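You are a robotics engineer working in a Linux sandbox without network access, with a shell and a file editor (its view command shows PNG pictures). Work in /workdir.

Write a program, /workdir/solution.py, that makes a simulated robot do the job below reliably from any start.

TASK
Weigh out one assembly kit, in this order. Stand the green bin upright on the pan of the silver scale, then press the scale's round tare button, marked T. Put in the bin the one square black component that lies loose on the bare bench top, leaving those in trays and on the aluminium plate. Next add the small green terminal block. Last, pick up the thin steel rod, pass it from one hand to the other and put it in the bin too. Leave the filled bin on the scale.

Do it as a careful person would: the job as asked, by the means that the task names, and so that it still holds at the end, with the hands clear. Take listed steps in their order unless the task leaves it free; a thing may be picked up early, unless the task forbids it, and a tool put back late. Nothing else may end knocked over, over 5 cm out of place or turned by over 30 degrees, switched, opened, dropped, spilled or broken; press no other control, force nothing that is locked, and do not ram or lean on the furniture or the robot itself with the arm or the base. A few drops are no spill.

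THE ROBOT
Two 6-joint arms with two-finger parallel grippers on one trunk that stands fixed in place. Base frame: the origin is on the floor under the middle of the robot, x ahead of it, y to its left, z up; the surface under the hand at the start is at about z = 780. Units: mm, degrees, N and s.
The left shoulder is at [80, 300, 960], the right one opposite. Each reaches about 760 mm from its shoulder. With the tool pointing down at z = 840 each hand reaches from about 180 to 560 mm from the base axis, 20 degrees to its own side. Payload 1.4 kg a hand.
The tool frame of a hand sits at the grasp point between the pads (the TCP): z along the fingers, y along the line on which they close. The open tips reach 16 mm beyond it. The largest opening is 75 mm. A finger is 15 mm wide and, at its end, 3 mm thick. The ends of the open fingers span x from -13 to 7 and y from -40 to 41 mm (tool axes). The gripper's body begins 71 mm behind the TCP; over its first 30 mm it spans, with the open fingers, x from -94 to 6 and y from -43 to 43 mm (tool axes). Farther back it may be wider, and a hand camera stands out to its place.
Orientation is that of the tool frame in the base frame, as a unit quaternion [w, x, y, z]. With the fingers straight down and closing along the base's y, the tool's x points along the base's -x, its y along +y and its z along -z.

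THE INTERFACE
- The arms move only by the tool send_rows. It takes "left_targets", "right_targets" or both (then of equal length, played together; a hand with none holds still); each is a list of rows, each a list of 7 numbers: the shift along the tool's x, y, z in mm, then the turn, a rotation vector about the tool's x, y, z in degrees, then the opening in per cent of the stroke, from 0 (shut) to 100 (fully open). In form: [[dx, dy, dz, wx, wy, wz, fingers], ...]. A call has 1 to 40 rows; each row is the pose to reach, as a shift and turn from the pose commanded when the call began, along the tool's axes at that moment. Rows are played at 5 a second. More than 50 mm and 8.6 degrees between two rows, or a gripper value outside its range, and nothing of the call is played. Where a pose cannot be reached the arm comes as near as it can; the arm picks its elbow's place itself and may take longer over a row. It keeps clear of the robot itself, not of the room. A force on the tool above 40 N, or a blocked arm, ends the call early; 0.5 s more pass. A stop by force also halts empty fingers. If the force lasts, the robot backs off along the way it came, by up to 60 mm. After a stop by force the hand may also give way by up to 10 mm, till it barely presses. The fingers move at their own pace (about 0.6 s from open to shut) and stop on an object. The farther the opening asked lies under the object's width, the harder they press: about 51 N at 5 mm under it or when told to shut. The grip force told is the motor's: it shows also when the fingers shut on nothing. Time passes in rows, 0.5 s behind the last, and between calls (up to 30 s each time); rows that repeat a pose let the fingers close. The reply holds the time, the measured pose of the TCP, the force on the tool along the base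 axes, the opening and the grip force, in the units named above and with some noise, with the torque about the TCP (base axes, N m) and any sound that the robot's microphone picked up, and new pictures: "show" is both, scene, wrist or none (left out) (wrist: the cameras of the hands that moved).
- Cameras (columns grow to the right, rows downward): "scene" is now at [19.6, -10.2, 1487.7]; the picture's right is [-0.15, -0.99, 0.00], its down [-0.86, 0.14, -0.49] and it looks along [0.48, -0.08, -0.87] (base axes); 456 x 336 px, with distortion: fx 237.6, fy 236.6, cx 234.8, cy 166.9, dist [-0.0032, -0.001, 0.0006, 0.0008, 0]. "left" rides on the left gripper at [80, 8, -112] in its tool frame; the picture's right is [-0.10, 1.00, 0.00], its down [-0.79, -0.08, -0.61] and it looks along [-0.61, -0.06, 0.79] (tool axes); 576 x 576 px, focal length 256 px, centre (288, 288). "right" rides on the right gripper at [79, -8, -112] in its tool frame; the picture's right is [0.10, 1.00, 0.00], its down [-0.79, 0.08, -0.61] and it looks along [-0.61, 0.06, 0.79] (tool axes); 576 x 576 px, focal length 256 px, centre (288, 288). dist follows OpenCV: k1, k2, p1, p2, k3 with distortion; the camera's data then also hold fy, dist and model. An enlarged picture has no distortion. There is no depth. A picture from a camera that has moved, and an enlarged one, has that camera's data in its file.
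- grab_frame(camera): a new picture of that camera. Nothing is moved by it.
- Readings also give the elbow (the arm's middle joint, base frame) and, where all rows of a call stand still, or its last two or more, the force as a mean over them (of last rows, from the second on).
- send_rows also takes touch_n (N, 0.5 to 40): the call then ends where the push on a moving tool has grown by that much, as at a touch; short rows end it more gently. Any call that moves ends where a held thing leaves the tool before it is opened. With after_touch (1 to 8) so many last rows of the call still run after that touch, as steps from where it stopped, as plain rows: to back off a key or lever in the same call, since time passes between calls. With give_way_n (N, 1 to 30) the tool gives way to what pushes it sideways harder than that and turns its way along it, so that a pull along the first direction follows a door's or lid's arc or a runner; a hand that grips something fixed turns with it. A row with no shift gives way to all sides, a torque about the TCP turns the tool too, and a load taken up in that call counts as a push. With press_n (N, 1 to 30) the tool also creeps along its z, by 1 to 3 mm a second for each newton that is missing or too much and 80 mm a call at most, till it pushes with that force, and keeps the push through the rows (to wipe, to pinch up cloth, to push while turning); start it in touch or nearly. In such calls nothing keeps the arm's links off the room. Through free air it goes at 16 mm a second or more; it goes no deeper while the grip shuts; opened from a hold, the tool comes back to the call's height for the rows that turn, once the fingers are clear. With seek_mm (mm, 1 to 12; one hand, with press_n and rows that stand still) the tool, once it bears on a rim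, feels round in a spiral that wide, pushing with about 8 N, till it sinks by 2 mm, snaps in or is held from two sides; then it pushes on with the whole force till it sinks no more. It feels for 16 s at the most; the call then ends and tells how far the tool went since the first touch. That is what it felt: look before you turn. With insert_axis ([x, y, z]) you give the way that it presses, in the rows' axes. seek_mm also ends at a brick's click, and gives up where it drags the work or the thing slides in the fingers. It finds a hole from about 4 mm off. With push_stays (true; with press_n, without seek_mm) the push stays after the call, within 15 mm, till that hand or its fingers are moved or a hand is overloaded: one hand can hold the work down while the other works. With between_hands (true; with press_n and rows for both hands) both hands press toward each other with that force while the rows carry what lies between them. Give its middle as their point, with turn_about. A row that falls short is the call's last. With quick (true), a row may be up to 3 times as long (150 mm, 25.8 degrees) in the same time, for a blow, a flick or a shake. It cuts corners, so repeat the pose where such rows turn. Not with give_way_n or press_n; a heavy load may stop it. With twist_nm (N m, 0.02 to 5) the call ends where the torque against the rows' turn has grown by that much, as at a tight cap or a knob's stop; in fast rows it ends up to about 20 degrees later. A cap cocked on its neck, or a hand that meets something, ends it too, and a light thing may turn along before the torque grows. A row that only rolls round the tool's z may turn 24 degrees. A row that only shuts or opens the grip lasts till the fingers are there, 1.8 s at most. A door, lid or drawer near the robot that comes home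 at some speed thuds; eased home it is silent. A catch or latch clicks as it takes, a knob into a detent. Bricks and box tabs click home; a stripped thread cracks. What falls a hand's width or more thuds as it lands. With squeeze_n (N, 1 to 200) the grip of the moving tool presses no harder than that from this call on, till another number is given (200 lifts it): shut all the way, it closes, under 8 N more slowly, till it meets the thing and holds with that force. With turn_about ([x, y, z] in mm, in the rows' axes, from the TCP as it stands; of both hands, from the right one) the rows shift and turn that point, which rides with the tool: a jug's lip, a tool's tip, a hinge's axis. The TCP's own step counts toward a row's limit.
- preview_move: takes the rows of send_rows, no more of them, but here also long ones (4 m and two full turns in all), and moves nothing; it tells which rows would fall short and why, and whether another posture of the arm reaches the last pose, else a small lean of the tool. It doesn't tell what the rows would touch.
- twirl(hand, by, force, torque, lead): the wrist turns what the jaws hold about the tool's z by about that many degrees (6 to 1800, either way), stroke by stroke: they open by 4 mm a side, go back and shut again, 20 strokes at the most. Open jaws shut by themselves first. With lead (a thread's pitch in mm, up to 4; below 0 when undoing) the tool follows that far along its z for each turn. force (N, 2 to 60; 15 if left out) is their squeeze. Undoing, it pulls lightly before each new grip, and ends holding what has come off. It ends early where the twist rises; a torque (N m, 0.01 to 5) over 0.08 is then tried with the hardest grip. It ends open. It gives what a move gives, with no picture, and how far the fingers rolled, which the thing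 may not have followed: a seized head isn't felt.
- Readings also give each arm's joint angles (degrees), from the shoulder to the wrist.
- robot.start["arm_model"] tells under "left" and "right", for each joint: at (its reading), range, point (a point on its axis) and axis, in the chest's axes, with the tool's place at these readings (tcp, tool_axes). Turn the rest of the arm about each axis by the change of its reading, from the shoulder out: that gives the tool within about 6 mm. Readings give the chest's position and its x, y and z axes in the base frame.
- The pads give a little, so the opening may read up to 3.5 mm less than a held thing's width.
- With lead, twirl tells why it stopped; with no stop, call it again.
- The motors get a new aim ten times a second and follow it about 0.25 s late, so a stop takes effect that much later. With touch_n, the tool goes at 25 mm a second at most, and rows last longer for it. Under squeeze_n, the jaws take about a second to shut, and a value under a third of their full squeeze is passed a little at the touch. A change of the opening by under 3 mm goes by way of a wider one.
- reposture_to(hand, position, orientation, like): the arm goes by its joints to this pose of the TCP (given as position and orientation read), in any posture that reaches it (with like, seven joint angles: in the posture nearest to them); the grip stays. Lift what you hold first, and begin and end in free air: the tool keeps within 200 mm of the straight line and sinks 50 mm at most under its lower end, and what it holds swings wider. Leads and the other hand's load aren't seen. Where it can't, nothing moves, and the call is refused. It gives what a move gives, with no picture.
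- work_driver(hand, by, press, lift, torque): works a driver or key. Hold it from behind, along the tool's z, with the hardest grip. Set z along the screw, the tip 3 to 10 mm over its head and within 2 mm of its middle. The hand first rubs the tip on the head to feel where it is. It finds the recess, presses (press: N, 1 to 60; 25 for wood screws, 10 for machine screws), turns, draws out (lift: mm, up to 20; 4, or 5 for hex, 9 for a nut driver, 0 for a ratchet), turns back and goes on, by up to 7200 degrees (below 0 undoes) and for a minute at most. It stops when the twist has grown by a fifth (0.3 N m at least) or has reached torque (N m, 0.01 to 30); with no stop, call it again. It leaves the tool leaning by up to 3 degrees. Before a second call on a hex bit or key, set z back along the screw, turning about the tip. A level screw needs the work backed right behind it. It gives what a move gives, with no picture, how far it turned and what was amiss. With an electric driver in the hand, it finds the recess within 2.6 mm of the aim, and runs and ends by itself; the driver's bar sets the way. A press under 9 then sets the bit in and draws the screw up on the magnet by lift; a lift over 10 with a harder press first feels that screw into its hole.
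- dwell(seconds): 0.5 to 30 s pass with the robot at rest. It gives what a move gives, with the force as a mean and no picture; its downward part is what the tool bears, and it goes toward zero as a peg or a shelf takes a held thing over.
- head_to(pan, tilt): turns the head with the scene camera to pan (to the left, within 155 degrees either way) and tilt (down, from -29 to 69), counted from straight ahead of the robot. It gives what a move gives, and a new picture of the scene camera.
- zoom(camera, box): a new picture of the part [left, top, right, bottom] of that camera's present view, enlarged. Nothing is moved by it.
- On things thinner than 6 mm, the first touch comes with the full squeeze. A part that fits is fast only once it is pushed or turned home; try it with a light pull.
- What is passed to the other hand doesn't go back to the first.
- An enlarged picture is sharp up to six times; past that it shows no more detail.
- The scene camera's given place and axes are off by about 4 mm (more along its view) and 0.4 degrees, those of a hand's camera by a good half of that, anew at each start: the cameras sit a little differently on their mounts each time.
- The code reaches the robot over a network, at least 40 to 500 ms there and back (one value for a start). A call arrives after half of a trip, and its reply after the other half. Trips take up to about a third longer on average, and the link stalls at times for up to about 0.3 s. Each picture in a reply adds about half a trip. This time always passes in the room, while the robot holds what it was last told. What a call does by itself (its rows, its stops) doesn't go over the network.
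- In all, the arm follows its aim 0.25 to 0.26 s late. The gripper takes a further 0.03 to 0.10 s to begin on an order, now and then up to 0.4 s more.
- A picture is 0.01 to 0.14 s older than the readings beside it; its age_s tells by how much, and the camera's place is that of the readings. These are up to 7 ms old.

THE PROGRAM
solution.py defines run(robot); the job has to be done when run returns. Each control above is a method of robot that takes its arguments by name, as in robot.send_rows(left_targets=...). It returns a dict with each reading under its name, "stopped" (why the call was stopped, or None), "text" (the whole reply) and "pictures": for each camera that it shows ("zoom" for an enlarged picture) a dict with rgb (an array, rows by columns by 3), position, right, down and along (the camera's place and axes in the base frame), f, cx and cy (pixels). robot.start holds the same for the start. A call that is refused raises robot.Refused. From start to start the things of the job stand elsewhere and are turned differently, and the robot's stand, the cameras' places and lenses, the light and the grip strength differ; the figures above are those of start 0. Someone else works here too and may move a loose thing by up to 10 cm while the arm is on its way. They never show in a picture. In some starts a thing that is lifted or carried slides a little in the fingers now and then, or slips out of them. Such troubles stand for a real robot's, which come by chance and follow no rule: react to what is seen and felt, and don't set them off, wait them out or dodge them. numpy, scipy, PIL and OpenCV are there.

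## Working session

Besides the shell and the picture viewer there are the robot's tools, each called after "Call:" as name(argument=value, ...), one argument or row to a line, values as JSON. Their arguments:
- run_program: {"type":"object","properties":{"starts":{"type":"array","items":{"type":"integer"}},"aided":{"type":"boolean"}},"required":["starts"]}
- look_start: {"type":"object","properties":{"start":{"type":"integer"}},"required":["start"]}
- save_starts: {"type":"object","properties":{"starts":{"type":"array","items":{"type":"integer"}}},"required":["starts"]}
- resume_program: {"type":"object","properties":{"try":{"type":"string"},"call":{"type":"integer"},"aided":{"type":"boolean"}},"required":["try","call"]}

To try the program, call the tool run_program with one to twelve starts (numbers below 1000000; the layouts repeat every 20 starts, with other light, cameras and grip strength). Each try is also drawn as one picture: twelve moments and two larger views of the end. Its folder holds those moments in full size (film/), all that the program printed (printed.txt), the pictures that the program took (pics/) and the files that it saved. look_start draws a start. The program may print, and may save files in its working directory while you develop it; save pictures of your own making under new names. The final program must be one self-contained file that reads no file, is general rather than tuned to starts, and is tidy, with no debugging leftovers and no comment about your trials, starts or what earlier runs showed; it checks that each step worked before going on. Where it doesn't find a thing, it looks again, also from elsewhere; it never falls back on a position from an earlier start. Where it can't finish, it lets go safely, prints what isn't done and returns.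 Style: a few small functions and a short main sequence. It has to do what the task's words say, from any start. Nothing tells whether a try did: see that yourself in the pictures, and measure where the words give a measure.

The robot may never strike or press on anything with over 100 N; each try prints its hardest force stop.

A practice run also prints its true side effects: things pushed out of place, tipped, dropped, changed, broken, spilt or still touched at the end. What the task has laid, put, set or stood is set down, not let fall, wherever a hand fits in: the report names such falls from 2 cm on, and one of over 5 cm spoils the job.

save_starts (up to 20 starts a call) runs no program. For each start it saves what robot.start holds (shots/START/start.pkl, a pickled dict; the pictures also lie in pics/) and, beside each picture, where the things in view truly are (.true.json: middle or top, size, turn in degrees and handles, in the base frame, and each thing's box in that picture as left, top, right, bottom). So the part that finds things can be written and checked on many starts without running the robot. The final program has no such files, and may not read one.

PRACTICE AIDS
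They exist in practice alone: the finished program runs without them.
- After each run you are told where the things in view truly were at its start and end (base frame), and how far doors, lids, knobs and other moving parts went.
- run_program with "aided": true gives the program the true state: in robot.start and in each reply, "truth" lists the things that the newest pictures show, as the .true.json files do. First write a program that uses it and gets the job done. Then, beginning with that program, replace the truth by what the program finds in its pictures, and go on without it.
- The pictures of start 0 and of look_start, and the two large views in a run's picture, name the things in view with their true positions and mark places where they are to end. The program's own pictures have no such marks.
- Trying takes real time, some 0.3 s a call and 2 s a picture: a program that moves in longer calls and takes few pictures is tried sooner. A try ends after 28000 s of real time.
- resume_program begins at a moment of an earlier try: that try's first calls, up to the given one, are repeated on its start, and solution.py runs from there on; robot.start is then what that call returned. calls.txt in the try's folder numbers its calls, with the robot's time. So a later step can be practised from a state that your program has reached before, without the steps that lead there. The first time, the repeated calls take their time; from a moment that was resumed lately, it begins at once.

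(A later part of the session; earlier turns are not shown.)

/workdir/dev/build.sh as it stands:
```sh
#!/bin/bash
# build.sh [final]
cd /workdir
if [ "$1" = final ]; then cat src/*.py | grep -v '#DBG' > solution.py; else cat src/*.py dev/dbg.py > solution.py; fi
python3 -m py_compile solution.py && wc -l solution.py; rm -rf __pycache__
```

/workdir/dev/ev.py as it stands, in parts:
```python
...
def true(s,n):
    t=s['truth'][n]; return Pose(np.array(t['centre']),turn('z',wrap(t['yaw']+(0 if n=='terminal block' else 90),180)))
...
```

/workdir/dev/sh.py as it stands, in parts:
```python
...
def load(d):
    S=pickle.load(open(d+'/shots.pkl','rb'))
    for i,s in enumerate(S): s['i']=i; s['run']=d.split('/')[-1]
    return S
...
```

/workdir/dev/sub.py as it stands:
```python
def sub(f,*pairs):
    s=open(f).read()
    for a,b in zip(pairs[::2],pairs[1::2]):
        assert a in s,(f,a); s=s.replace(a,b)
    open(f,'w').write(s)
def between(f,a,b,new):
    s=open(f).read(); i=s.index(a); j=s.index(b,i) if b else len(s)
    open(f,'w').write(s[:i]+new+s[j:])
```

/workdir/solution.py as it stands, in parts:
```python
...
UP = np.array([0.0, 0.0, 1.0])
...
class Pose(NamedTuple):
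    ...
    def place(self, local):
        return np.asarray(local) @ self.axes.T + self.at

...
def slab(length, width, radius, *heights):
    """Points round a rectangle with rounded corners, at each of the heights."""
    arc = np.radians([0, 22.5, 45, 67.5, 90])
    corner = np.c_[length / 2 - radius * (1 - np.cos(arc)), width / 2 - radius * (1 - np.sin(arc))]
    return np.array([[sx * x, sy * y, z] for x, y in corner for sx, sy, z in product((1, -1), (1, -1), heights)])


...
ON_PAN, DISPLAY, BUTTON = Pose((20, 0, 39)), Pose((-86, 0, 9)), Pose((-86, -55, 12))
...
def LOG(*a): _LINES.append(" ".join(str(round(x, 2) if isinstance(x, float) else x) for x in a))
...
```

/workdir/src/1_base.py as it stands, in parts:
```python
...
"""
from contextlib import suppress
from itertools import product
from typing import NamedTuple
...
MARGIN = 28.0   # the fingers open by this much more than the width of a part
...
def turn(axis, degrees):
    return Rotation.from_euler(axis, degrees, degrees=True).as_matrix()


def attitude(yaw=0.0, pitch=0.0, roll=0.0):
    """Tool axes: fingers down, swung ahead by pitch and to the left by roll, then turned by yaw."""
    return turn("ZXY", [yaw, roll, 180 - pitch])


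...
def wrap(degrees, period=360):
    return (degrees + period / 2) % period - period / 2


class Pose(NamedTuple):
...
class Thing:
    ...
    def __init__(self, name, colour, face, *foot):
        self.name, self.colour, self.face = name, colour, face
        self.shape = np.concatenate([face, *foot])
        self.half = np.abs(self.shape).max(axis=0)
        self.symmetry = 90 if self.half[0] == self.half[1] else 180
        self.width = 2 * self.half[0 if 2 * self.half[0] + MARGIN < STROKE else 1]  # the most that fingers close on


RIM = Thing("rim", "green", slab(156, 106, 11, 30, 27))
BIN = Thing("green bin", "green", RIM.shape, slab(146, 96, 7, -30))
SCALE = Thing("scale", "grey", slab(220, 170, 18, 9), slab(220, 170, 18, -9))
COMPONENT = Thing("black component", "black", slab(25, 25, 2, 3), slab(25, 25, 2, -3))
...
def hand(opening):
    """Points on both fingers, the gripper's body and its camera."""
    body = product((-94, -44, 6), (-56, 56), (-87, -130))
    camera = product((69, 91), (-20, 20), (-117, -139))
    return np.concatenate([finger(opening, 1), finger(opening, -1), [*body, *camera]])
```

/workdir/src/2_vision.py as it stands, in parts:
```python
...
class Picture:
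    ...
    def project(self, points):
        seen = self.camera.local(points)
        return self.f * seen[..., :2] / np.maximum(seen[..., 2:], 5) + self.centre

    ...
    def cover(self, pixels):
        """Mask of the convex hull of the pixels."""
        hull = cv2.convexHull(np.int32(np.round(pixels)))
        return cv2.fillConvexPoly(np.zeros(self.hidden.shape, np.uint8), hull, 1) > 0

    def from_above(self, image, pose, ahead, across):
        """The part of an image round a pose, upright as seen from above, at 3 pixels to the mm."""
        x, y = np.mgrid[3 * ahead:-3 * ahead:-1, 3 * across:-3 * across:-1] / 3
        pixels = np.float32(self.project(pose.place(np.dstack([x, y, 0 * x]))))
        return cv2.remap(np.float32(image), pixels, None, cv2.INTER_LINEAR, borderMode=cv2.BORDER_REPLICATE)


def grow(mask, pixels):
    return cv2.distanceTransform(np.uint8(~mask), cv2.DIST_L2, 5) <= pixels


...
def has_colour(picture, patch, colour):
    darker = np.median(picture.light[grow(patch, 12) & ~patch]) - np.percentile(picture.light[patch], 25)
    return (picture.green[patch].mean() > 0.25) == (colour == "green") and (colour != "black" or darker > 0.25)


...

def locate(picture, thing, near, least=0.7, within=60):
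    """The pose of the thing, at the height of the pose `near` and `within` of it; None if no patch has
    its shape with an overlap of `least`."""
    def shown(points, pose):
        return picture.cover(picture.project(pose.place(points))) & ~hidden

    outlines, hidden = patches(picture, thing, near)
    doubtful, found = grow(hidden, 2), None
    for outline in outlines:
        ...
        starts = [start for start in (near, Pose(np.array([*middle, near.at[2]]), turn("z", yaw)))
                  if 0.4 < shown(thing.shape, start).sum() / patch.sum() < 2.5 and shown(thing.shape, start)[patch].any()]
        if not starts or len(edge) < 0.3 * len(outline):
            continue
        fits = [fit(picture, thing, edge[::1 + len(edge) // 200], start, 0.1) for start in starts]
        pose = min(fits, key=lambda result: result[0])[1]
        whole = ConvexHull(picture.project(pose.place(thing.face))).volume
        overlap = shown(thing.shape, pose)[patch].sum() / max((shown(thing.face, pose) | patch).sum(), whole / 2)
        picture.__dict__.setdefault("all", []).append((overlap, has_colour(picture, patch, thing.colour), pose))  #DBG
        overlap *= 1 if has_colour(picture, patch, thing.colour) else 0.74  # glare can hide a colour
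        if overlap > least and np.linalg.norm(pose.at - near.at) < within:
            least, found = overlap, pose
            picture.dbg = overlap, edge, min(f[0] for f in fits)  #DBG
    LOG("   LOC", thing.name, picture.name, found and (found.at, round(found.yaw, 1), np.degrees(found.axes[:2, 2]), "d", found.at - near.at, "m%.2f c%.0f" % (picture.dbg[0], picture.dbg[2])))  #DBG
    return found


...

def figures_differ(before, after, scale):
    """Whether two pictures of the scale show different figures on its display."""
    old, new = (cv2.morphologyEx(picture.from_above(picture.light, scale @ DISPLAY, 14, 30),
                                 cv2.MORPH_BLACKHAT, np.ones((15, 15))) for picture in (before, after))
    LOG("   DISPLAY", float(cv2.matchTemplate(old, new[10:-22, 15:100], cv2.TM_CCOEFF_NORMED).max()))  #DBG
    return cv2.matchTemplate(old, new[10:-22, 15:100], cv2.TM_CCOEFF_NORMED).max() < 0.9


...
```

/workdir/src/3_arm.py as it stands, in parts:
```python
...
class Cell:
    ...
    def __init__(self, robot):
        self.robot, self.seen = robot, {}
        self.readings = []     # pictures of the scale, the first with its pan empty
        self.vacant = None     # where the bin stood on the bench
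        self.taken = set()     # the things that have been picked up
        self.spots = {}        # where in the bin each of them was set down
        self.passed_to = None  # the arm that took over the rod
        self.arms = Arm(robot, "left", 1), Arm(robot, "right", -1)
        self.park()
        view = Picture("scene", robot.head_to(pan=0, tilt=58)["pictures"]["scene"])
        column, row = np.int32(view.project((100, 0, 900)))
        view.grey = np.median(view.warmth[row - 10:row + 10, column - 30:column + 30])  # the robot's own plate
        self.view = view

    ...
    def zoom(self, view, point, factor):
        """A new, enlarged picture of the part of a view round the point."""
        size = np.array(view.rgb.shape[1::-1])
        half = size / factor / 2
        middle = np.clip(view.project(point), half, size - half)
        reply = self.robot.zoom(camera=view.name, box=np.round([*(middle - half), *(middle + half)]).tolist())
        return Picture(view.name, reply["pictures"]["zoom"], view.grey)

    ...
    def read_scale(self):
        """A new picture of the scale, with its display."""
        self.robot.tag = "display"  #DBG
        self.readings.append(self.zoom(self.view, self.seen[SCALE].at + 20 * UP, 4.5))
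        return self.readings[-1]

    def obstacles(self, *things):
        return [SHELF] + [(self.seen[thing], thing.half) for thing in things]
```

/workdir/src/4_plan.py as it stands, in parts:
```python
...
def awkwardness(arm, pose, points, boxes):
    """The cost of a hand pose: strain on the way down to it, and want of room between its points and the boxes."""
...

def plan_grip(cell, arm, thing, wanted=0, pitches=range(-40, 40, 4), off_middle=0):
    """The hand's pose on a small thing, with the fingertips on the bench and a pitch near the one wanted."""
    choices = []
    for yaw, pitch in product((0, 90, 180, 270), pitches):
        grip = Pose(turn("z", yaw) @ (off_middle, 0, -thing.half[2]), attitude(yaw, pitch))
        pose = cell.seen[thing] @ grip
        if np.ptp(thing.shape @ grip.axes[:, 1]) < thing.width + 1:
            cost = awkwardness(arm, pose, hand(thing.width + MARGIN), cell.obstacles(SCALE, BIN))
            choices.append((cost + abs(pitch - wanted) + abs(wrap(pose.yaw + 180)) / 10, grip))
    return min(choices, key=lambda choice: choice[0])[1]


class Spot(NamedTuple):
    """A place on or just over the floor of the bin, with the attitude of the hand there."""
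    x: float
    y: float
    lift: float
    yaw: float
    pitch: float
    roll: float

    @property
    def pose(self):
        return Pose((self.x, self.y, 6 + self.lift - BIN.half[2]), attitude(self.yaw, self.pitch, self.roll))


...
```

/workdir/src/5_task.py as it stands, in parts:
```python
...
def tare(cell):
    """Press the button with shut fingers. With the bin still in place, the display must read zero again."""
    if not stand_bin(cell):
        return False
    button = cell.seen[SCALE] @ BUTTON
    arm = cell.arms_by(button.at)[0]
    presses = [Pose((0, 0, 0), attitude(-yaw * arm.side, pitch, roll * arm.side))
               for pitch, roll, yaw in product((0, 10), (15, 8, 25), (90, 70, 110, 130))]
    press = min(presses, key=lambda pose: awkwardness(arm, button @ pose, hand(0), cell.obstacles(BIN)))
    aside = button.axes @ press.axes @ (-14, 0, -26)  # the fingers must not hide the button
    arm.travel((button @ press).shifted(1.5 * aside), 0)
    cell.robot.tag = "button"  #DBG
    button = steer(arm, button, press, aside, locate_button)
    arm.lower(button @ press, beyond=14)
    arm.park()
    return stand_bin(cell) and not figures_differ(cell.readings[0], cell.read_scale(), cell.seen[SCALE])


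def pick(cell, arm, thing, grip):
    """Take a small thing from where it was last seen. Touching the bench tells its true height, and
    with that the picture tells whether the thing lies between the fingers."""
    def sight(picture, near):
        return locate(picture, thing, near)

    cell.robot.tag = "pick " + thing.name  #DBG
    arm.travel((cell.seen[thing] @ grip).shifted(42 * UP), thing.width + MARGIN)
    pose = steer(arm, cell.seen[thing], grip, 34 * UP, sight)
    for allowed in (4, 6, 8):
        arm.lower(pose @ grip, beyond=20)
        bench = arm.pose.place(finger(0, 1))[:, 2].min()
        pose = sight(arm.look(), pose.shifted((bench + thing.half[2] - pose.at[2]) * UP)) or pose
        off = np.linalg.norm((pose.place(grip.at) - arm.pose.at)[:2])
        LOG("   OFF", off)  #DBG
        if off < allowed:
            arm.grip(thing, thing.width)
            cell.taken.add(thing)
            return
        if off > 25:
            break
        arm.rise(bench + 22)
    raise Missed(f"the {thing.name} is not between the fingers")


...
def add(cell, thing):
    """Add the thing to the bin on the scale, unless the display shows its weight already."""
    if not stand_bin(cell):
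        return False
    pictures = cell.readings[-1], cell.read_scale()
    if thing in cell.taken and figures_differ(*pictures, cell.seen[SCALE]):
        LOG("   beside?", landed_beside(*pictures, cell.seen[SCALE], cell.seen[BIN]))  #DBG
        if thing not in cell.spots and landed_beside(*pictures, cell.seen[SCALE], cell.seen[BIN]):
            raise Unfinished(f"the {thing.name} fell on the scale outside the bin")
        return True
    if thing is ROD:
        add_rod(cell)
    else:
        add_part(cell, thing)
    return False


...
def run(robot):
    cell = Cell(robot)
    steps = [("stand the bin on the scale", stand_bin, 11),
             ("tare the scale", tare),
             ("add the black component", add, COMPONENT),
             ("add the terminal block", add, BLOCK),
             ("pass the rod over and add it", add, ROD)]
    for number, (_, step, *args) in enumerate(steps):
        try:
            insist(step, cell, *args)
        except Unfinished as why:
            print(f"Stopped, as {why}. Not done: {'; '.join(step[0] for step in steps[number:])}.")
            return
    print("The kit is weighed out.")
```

```bash
cd /workdir/dev && python3 - <<'E'
from sub import *
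sub('../src/2_vision.py','least=0.7, within=60','least=0.55, within=60',
'''        picture.__dict__.setdefault("all", []).append((overlap, has_colour(picture, patch, thing.colour), pose))  #DBG
''','')
sub('../src/1_base.py',
'''# the most that fingers close on
''','''# the most that fingers close on

    def span(self, grip):
        """The width between the fingers of a hand with that pose on the thing."""
        return np.ptp(self.shape @ grip.axes[:, 1])
''',
'from contextlib import suppress\n','from collections import Counter\nfrom contextlib import suppress\n')
between('../src/4_plan.py','def plan_grip(','class Spot','''def plan_grip(cell, arm, thing, wanted=0, pitches=range(-40, 40, 4), off_middle=0):
    """The hand's pose on a small thing, with the fingertips on the bench and a pitch near the one wanted.
    Repeated attempts come from other sides."""
    choices = []
    for yaw, pitch in product((0, 90, 180, 270), pitches):
        grip = Pose(turn("z", yaw) @ (off_middle, 0, -thing.half[2]), attitude(yaw, pitch))
        pose = cell.seen[thing] @ grip
        if thing.span(grip) < thing.width + 1:
            cost = awkwardness(arm, pose, hand(thing.span(grip) + MARGIN), cell.obstacles(SCALE, BIN))
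            cost += abs(pitch - wanted) + abs(wrap(pose.yaw + 180)) / 10 + 4 * cell.tried[thing, yaw]
            choices.append((cost, yaw, grip))
    _, yaw, grip = min(choices, key=lambda choice: choice[0])
    cell.tried[thing, yaw] += 1
    return grip


''')
sub('../src/5_task.py','thing.width + MARGIN)','thing.span(grip) + MARGIN)','arm.grip(thing, thing.width)','arm.grip(thing, thing.span(grip))')
sub('../src/3_arm.py','''        self.readings = []     # pictures of the scale, the first with its pan empty
        self.vacant = None     # where the bin stood on the bench
        self.taken = set()     # the things that have been picked up
        self.spots = {}        # where in the bin each of them was set down
        self.passed_to = None  # the arm that took over the rod
''','''        self.readings = []      # pictures of the scale, the first with its pan empty
        self.vacant = None      # where the bin stood on the bench
        self.tried = Counter()  # how often a thing was approached from each side
        self.taken = set()      # the things that have been picked up
        self.spots = {}         # where in the bin each of them was set down
        self.passed_to = None   # the arm that took over the rod
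''')
E
cd .. && dev/lg.sh 008_start4 150 | grep -B6 -A3 'slipped'; grep -l slipped runs/00[5-9]*/log.txt runs/010*/log.txt
```

```text
 #45 LOC steel rod right [361.8 -114.4 783. ] -0.5 d [-1.1 0.2 -0. ] m0.95 c6
 LOWERED 2 [-0.1 0.2 -0.5]
 #46 LOC steel rod right [365.6 -114.8 783. ] -0.5 d [3.8 -0.5 -0. ] m0.92 c7
 TRUE steel rod [359.0 -120.0 820.0] -90.0 1
 TRUE steel rod [375.0 -107.0 783.0] 78.0 114
r 274.4 aim [402. -157.7 818.1] err [-0.1 0.6 1.9] [-0.4 -0.5 0.2] F [0.6 0.1 0.2] gap 0.0 [stopped in row 9 right hand: the held thing left the tool;
MISSED the steel rod slipped out of the fingers
r 275.4 aim [401.9 -157.1 895. ] err [-0.4 -0. -75.2] [-0. 0.1 0. ] F [1.2 -0.1 1.2] gap 0.0 [stopped in row 1 right hand: the held thing left the too
 SHORT
STEP add steel rod
runs/008_start4/log.txt
```

```bash
cd /workdir && grep -h -A2 'FAULT drop' runs/011_*/log.txt | grep -E 'FAULT|TRUE' | cut -c1-90; dev/build.sh && cat dev/fault.py >> solution.py
```

```text
FAULT drop black component
   TRUE finished component [260.0, 106.0, 783.0] -90.0 0
FAULT drop terminal block
   TRUE terminal block [503.0, -54.0, 807.0] -76.0 90
FAULT drop steel rod
   TRUE steel rod [314.0, -274.0, 783.0] 91.0 148
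FAULT drop green bin
   TRUE good bin [476.0, 164.0, 822.0] -93.0 14
FAULT drop terminal block
   TRUE terminal block [521.0, -109.0, 787.0] -86.0 0
FAULT drop steel rod
   TRUE steel rod [489.0, 49.0, 805.0] 57.0 115
FAULT drop black component
   TRUE finished component [468.0, -30.0, 814.0] 108.0 90
829 solution.py
```

Call:
run_program(
  starts=[26,28],
  aided=true,
)

```text
start 26: the program ran to its end; ended at 390 s after 310 calls; force stops 0; side effects: none; picture: runs/014_start26/film.png
truly, at the start (base frame, mm): good bin middle [450.0, 200.0, 810.0], turned -90.0 degrees; parts scale pan top [488.0, 0.0, 798.0], turned -90.0 degrees; parts scale tare button middle [384.0, -55.0, 799.0], slid to -0.0 (shut 0.0, open 2.0); finished component middle [310.0, 160.0, 783.0], turned -90.0 degrees; terminal block middle [520.0, -160.0, 787.0], turned -90.0 degrees; steel rod middle [360.0, -170.0, 783.0], turned -90.0 degrees; batch card middle [535.0, -285.0, 780.0], turned -87.0 degrees; finished component middle [615.0, -491.0, 790.0], turned -89.0 degrees; upper front blister tray middle [637.0, -491.0, 805.0], turned -90.0 degrees; blister tray middle [637.0, -491.0, 788.0], turned -90.0 degrees; parts scale middle [470.0, 0.0, 789.0], turned -90.0 degrees; finished component middle [701.0, -425.0, 807.0], turned -90.0 degrees; second near bristle tuft middle [764.0, -288.0, 895.0], turned to -0.0 degrees (shut 0.0, open 50.0); first near bristle tuft middle [764.0, -256.0, 895.0], turned to 0.0 degrees (shut 0.0, open 50.0); second near bristle tips middle [764.0, -288.0, 927.0], slid to -0.0 (shut 0.0, open 28.0); first near bristle tips middle [764.0, -256.0, 927.0], slid to -0.0 (shut 0.0, open 28.0)
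truly, at the end (base frame, mm): good bin middle [494.0, 2.0, 828.0], turned -92.0 degrees; parts scale pan top [488.0, 0.0, 798.0], turned -90.0 degrees; parts scale tare button middle [384.0, -55.0, 799.0], slid to -0.0 (shut 0.0, open 2.0); finished component middle [457.0, -14.0, 805.0], turned -89.0 degrees; terminal block middle [526.0, -1.0, 807.0], turned 89.0 degrees; steel rod middle [500.0, 0.0, 813.0], turned 3.0 degrees; batch card middle [535.0, -285.0, 780.0], turned -87.0 degrees; finished component middle [615.0, -491.0, 790.0], turned -89.0 degrees; upper front blister tray middle [637.0, -491.0, 805.0], turned -90.0 degrees; hex key middle [525.0, -690.0, 782.0], turned -75.0 degrees; blister tray middle [637.0, -491.0, 788.0], turned -90.0 degrees; finished component middle [658.0, -425.0, 807.0], turned -89.0 degrees; finished component middle [658.0, -491.0, 807.0], turned -88.0 degrees; reject bin middle [660.0, 390.0, 810.0], turned -90.0 degrees
truly, parts that move: parts scale tare button slides from 0 (shut) to 2 (open) mm: -0 at the start, -0 to 2 on the way, -0 at the end; second near bristle tuft turns from 0 (shut) to 50 (open) degrees: -0 at the start, -0 to -0 on the way, -0 at the end; first near bristle tuft turns from 0 (shut) to 50 (open) degrees: 0 at the start, 0 to 0 on the way, 0 at the end; second near bristle tips slides from 0 (shut) to 28 (open) mm: -0 at the start, -0 to -0 on the way, -0 at the end; first near bristle tips slides from 0 (shut) to 28 (open) mm: -0 at the start, -0 to -0 on the way, -0 at the end; first left bristle tips slides from 0 (shut) to 28 (open) mm: -0 at the start, -0 to -0 on the way, -0 at the end; first left bristle tuft turns from 0 (shut) to 50 (open) degrees: 0 at the start, 0 to 0 on the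 way, 0 at the end
['beside terminal block']
Trying again: the right hand does not see its target where it was.
Trying again: the terminal block slipped out of the fingers.
The kit is weighed out.

start 28: the program ran to its end; ended at 405 s after 414 calls; force stops 0; side effects: none; picture: runs/014_start28/film.png
truly, at the start (base frame, mm): good bin middle [500.0, 200.0, 810.0], turned -90.0 degrees; parts scale pan top [538.0, 0.0, 798.0], turned -90.0 degrees; parts scale tare button middle [434.0, -55.0, 799.0], slid to -0.0 (shut 0.0, open 2.0); finished component middle [360.0, 160.0, 783.0], turned -90.0 degrees; terminal block middle [570.0, -160.0, 787.0], turned -90.0 degrees; steel rod middle [410.0, -170.0, 783.0], turned -90.0 degrees; batch card middle [585.0, -285.0, 780.0], turned -87.0 degrees; parts scale middle [520.0, 0.0, 789.0], turned -90.0 degrees; upper front blister tray middle [687.0, -491.0, 805.0], turned -90.0 degrees; blister tray middle [687.0, -491.0, 788.0], turned -90.0 degrees; second near bristle tuft middle [814.0, -288.0, 895.0], turned to -0.0 degrees (shut 0.0, open 50.0); first near bristle tuft middle [814.0, -256.0, 895.0], turned to 0.0 degrees (shut 0.0, open 50.0); second near bristle tips middle [814.0, -288.0, 927.0], slid to -0.0 (shut 0.0, open 28.0); first near bristle tips middle [814.0, -256.0, 927.0], slid to -0.0 (shut 0.0, open 28.0); finished component middle [751.0, -524.0, 807.0], turned -91.0 degrees; first left bristle tuft middle [833.0, -231.0, 896.0], turned to 0.0 degrees (shut 0.0, open 50.0)
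truly, at the end (base frame, mm): good bin middle [547.0, -7.0, 828.0], turned -91.0 degrees; parts scale pan top [538.0, 0.0, 798.0], turned -90.0 degrees; parts scale tare button middle [434.0, -55.0, 799.0], slid to -0.0 (shut 0.0, open 2.0); finished component middle [524.0, -12.0, 805.0], turned -87.0 degrees; terminal block middle [573.0, 6.0, 809.0], turned -31.0 degrees; steel rod middle [546.0, -7.0, 810.0], turned -121.0 degrees; batch card middle [585.0, -285.0, 780.0], turned -87.0 degrees
truly, parts that move: parts scale tare button slides from 0 (shut) to 2 (open) mm: -0 at the start, -0 to 2 on the way, -0 at the end; second near bristle tuft turns from 0 (shut) to 50 (open) degrees: -0 at the start, -0 to -0 on the way, -0 at the end; first near bristle tuft turns from 0 (shut) to 50 (open) degrees: 0 at the start, 0 to 0 on the way, 0 at the end; second near bristle tips slides from 0 (shut) to 28 (open) mm: -0 at the start, -0 to -0 on the way, -0 at the end; first near bristle tips slides from 0 (shut) to 28 (open) mm: -0 at the start, -0 to -0 on the way, -0 at the end; first left bristle tuft turns from 0 (shut) to 50 (open) degrees: 0 at the start, 0 to 0 on the way, 0 at the end; first left bristle tips slides from 0 (shut) to 28 (open) mm: -0 at the start, -0 to -0 on the way, -0 at the end
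['rise black component', 'rise steel rod', 'rise terminal block']
Trying again: the black component slipped out of the fingers.
Trying again: the terminal block slipped out of the fingers.
Trying again: the steel rod slipped out of the fingers.
The kit is weighed out.
```

```bash
cd /workdir && python3 - <<'E'
import re,glob,numpy as np
np.set_printoptions(precision=1,suppress=True)
o=[]
for f in sorted(glob.glob('runs/01[0134]_*/log.txt')+glob.glob('runs/009_*/log.txt')):
    v=[]
    for l in open(f):
        if 'LOC scale scene' in l and 'None' not in l:
            n=re.findall(r'-?\d+\.?\d*',l.replace('float64',''))
            v.append([float(n[0]),float(n[1]),float(n[3])])
    v=np.array(v)[1::2]
    o.append(np.ptp(v,axis=0))
print(np.array(o).max(0), np.median(o,0))
E
cat runs/014_start28/printed.txt | head; ls runs/014_start28; grep -c . runs/014_start28/calls.txt; python3 - <<'E'
import json
t=json.load(open('/workdir/shots/0/pics/000_scene.true.json')) if __import__('os').path.exists('/workdir/shots/0/pics/000_scene.true.json') else None
print([x for x in (t if isinstance(t,list) else t.get('things')) if 'scale' in x['name'] or 'good' in x['name']] if t else __import__('glob').glob('/workdir/shots/0/*/*'))
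E
```

```text
[0.9 0.6 0.4] [0.4 0.1 0.1]
['rise black component', 'rise steel rod', 'rise terminal block']
Trying again: the black component slipped out of the fingers.
Trying again: the terminal block slipped out of the fingers.
Trying again: the steel rod slipped out of the fingers.
The kit is weighed out.
calls.txt
film
film.png
log.txt
pics
printed.txt
shots.pkl
solution.py
414
[{'name': 'good bin', 'centre': [400.0, 150.0, 810.0], 'size': [100.0, 150.0, 60.0], 'yaw': -90.0, 'tilt': 0, 'foot_top_z': [780.0, 840.0], 'box': [149, 145, 186, 199]}, {'name': 'parts scale pan', 'top': [438.0, -50.0, 798.0], 'size': [146.0, 140.0], 'yaw': -90.0}, {'name': 'parts scale tare button', 'centre': [334.0, -105.0, 799.0], 'handles': [[334.0, -105.0, 801.0]], 'moves': 'slides', 'axis': [0.0, 0.0, -1.0], 'now': -0.0, 'shut_open': [0.0, 2.0], 'box': [247, 179, 253, 184]}, {'name': 'parts scale', 'centre': [420.0, -50.0, 789.0], 'size': [170.0, 220.0, 18.0], 'yaw': -90.0, 'tilt': 0, 'foot_top_z': [780.0, 798.0], 'box': [202, 132, 260, 194]}]
```

```bash
cd /workdir/dev && python3 - <<'E'
from sub import *
between('../src/2_vision.py','def figures_differ(',None,'''def figures_differ(before, after):
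    """Whether two readings of the scale show different figures on its display."""
    old, new = (cv2.morphologyEx(picture.from_above(picture.light, scale @ DISPLAY, 14, 30),
                                 cv2.MORPH_BLACKHAT, np.ones((15, 15))) for picture, scale in (before, after))
    LOG("   DISPLAY", float(cv2.matchTemplate(old, new[10:-22, 15:100], cv2.TM_CCOEFF_NORMED).max()))  #DBG
    return cv2.matchTemplate(old, new[10:-22, 15:100], cv2.TM_CCOEFF_NORMED).max() < 0.9


def landed_beside(before, after, bin_pose):
    """Whether two readings of the scale differ anywhere but on the display and in the bin."""
    old, new = (picture.from_above(picture.light, scale, 130, 90) for picture, scale in (before, after))
    picture, scale = after
    outlines = bin_pose.place(BIN.shape), (scale @ DISPLAY).place(slab(24, 60, 1, 0))
    elsewhere = ~grow(np.any([picture.cover(picture.project(outline)) for outline in outlines], axis=0), 5)
    change = cv2.blur(np.abs(new - old) * picture.from_above(elsewhere, scale, 130, 90), (15, 15))
    LOG("   BESIDE", float(change.max()))  #DBG
    return change.max() > 0.35


''')
sub('../src/3_arm.py',
'''        """A new picture of the scale, with its display."""''','''        """A reading is a new picture of the scale, with the scale's pose."""''',
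'''        self.readings.append(self.zoom(self.view, self.seen[SCALE].at + 20 * UP, 4.5))''',
'''        self.readings.append((self.zoom(self.view, self.seen[SCALE].at + 20 * UP, 4.5), self.seen[SCALE]))''',
'# pictures of the scale, the first with its pan empty','# of the scale, the first with its pan empty')
sub('../src/5_task.py',
'figures_differ(cell.readings[0], cell.read_scale(), cell.seen[SCALE])','figures_differ(cell.readings[0], cell.read_scale())',
'''    pictures = cell.readings[-1], cell.read_scale()
    if thing in cell.taken and figures_differ(*pictures, cell.seen[SCALE]):
        LOG("   beside?", landed_beside(*pictures, cell.seen[SCALE], cell.seen[BIN]))  #DBG
        if thing not in cell.spots and landed_beside(*pictures, cell.seen[SCALE], cell.seen[BIN]):
''','''    before, after = cell.readings[-1], cell.read_scale()
    if thing in cell.taken and figures_differ(before, after):
        LOG("   beside?", landed_beside(before, after, cell.seen[BIN]))  #DBG
        if thing not in cell.spots and landed_beside(before, after, cell.seen[BIN]):
''',
'except Unfinished as why:','except (Unfinished, robot.Refused) as why:')
E
cd .. && dev/build.sh final && grep -n -E 'LOG|DBG|dbg|\.tag|truth' solution.py; awk 'length>125' solution.py | wc -l; awk '{print length}' solution.py | sort -n | tail -3
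```

```text
771 solution.py
1
122
124
126
```

Call:
run_program(
  starts=[100],
)

```text
start 100: the program ran to its end; ended at 247 s after 245 calls; force stops 0; side effects: none; picture: runs/015_start100/film.png
truly, at the start (base frame, mm): good bin middle [400.0, 150.0, 810.0], turned -90.0 degrees; parts scale pan top [438.0, -50.0, 798.0], turned -90.0 degrees; parts scale tare button middle [334.0, -105.0, 799.0], slid to -0.0 (shut 0.0, open 2.0); finished component middle [260.0, 110.0, 783.0], turned -90.0 degrees; terminal block middle [470.0, -210.0, 787.0], turned -90.0 degrees; steel rod middle [310.0, -220.0, 783.0], turned -90.0 degrees; parts scale middle [420.0, -50.0, 789.0], turned -90.0 degrees; batch card middle [485.0, -335.0, 780.0], turned -87.0 degrees; reject bin middle [610.0, 340.0, 810.0], turned -90.0 degrees
truly, at the end (base frame, mm): good bin middle [440.0, -49.0, 828.0], turned -90.0 degrees; parts scale pan top [438.0, -50.0, 798.0], turned -90.0 degrees; parts scale tare button middle [334.0, -105.0, 799.0], slid to -0.0 (shut 0.0, open 2.0); finished component middle [404.0, -48.0, 805.0], turned -91.0 degrees; terminal block middle [472.0, -56.0, 809.0], turned -88.0 degrees; steel rod middle [443.0, -50.0, 815.0], turned -99.0 degrees; batch card middle [485.0, -335.0, 780.0], turned -87.0 degrees; finished component middle [565.0, -541.0, 790.0], turned -89.0 degrees; upper front blister tray middle [586.0, -541.0, 805.0], turned -90.0 degrees; finished component middle [608.0, -475.0, 807.0], turned -89.0 degrees; blister tray middle [586.0, -541.0, 788.0], turned -90.0 degrees; finished component middle [608.0, -541.0, 807.0], turned -88.0 degrees; reject bin middle [610.0, 340.0, 810.0], turned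 -90.0 degrees; finished component middle [651.0, -475.0, 807.0], turned -90.0 degrees; finished component middle [651.0, -508.0, 807.0], turned -89.0 degrees; hex key middle [475.0, -740.0, 782.0], turned -75.0 degrees
truly, parts that move: parts scale tare button slides from 0 (shut) to 2 (open) mm: -0 at the start, -0 to 2 on the way, -0 at the end; first near bristle tuft turns from 0 (shut) to 50 (open) degrees: 0 at the start, 0 to 0 on the way, 0 at the end; first near bristle tips slides from 0 (shut) to 28 (open) mm: -0 at the start, -0 to -0 on the way, -0 at the end; first left bristle tuft turns from 0 (shut) to 50 (open) degrees: 0 at the start, 0 to 0 on the way, 0 at the end; first left bristle tips slides from 0 (shut) to 28 (open) mm: -0 at the start, -0 to -0 on the way, -0 at the end; second near bristle tips slides from 0 (shut) to 28 (open) mm: -0 at the start, -0 to -0 on the way, -0 at the end; second near bristle tuft turns from 0 (shut) to 50 (open) degrees: -0 at the start, -0 to -0 on the way, -0 at the end
The kit is weighed out.
```

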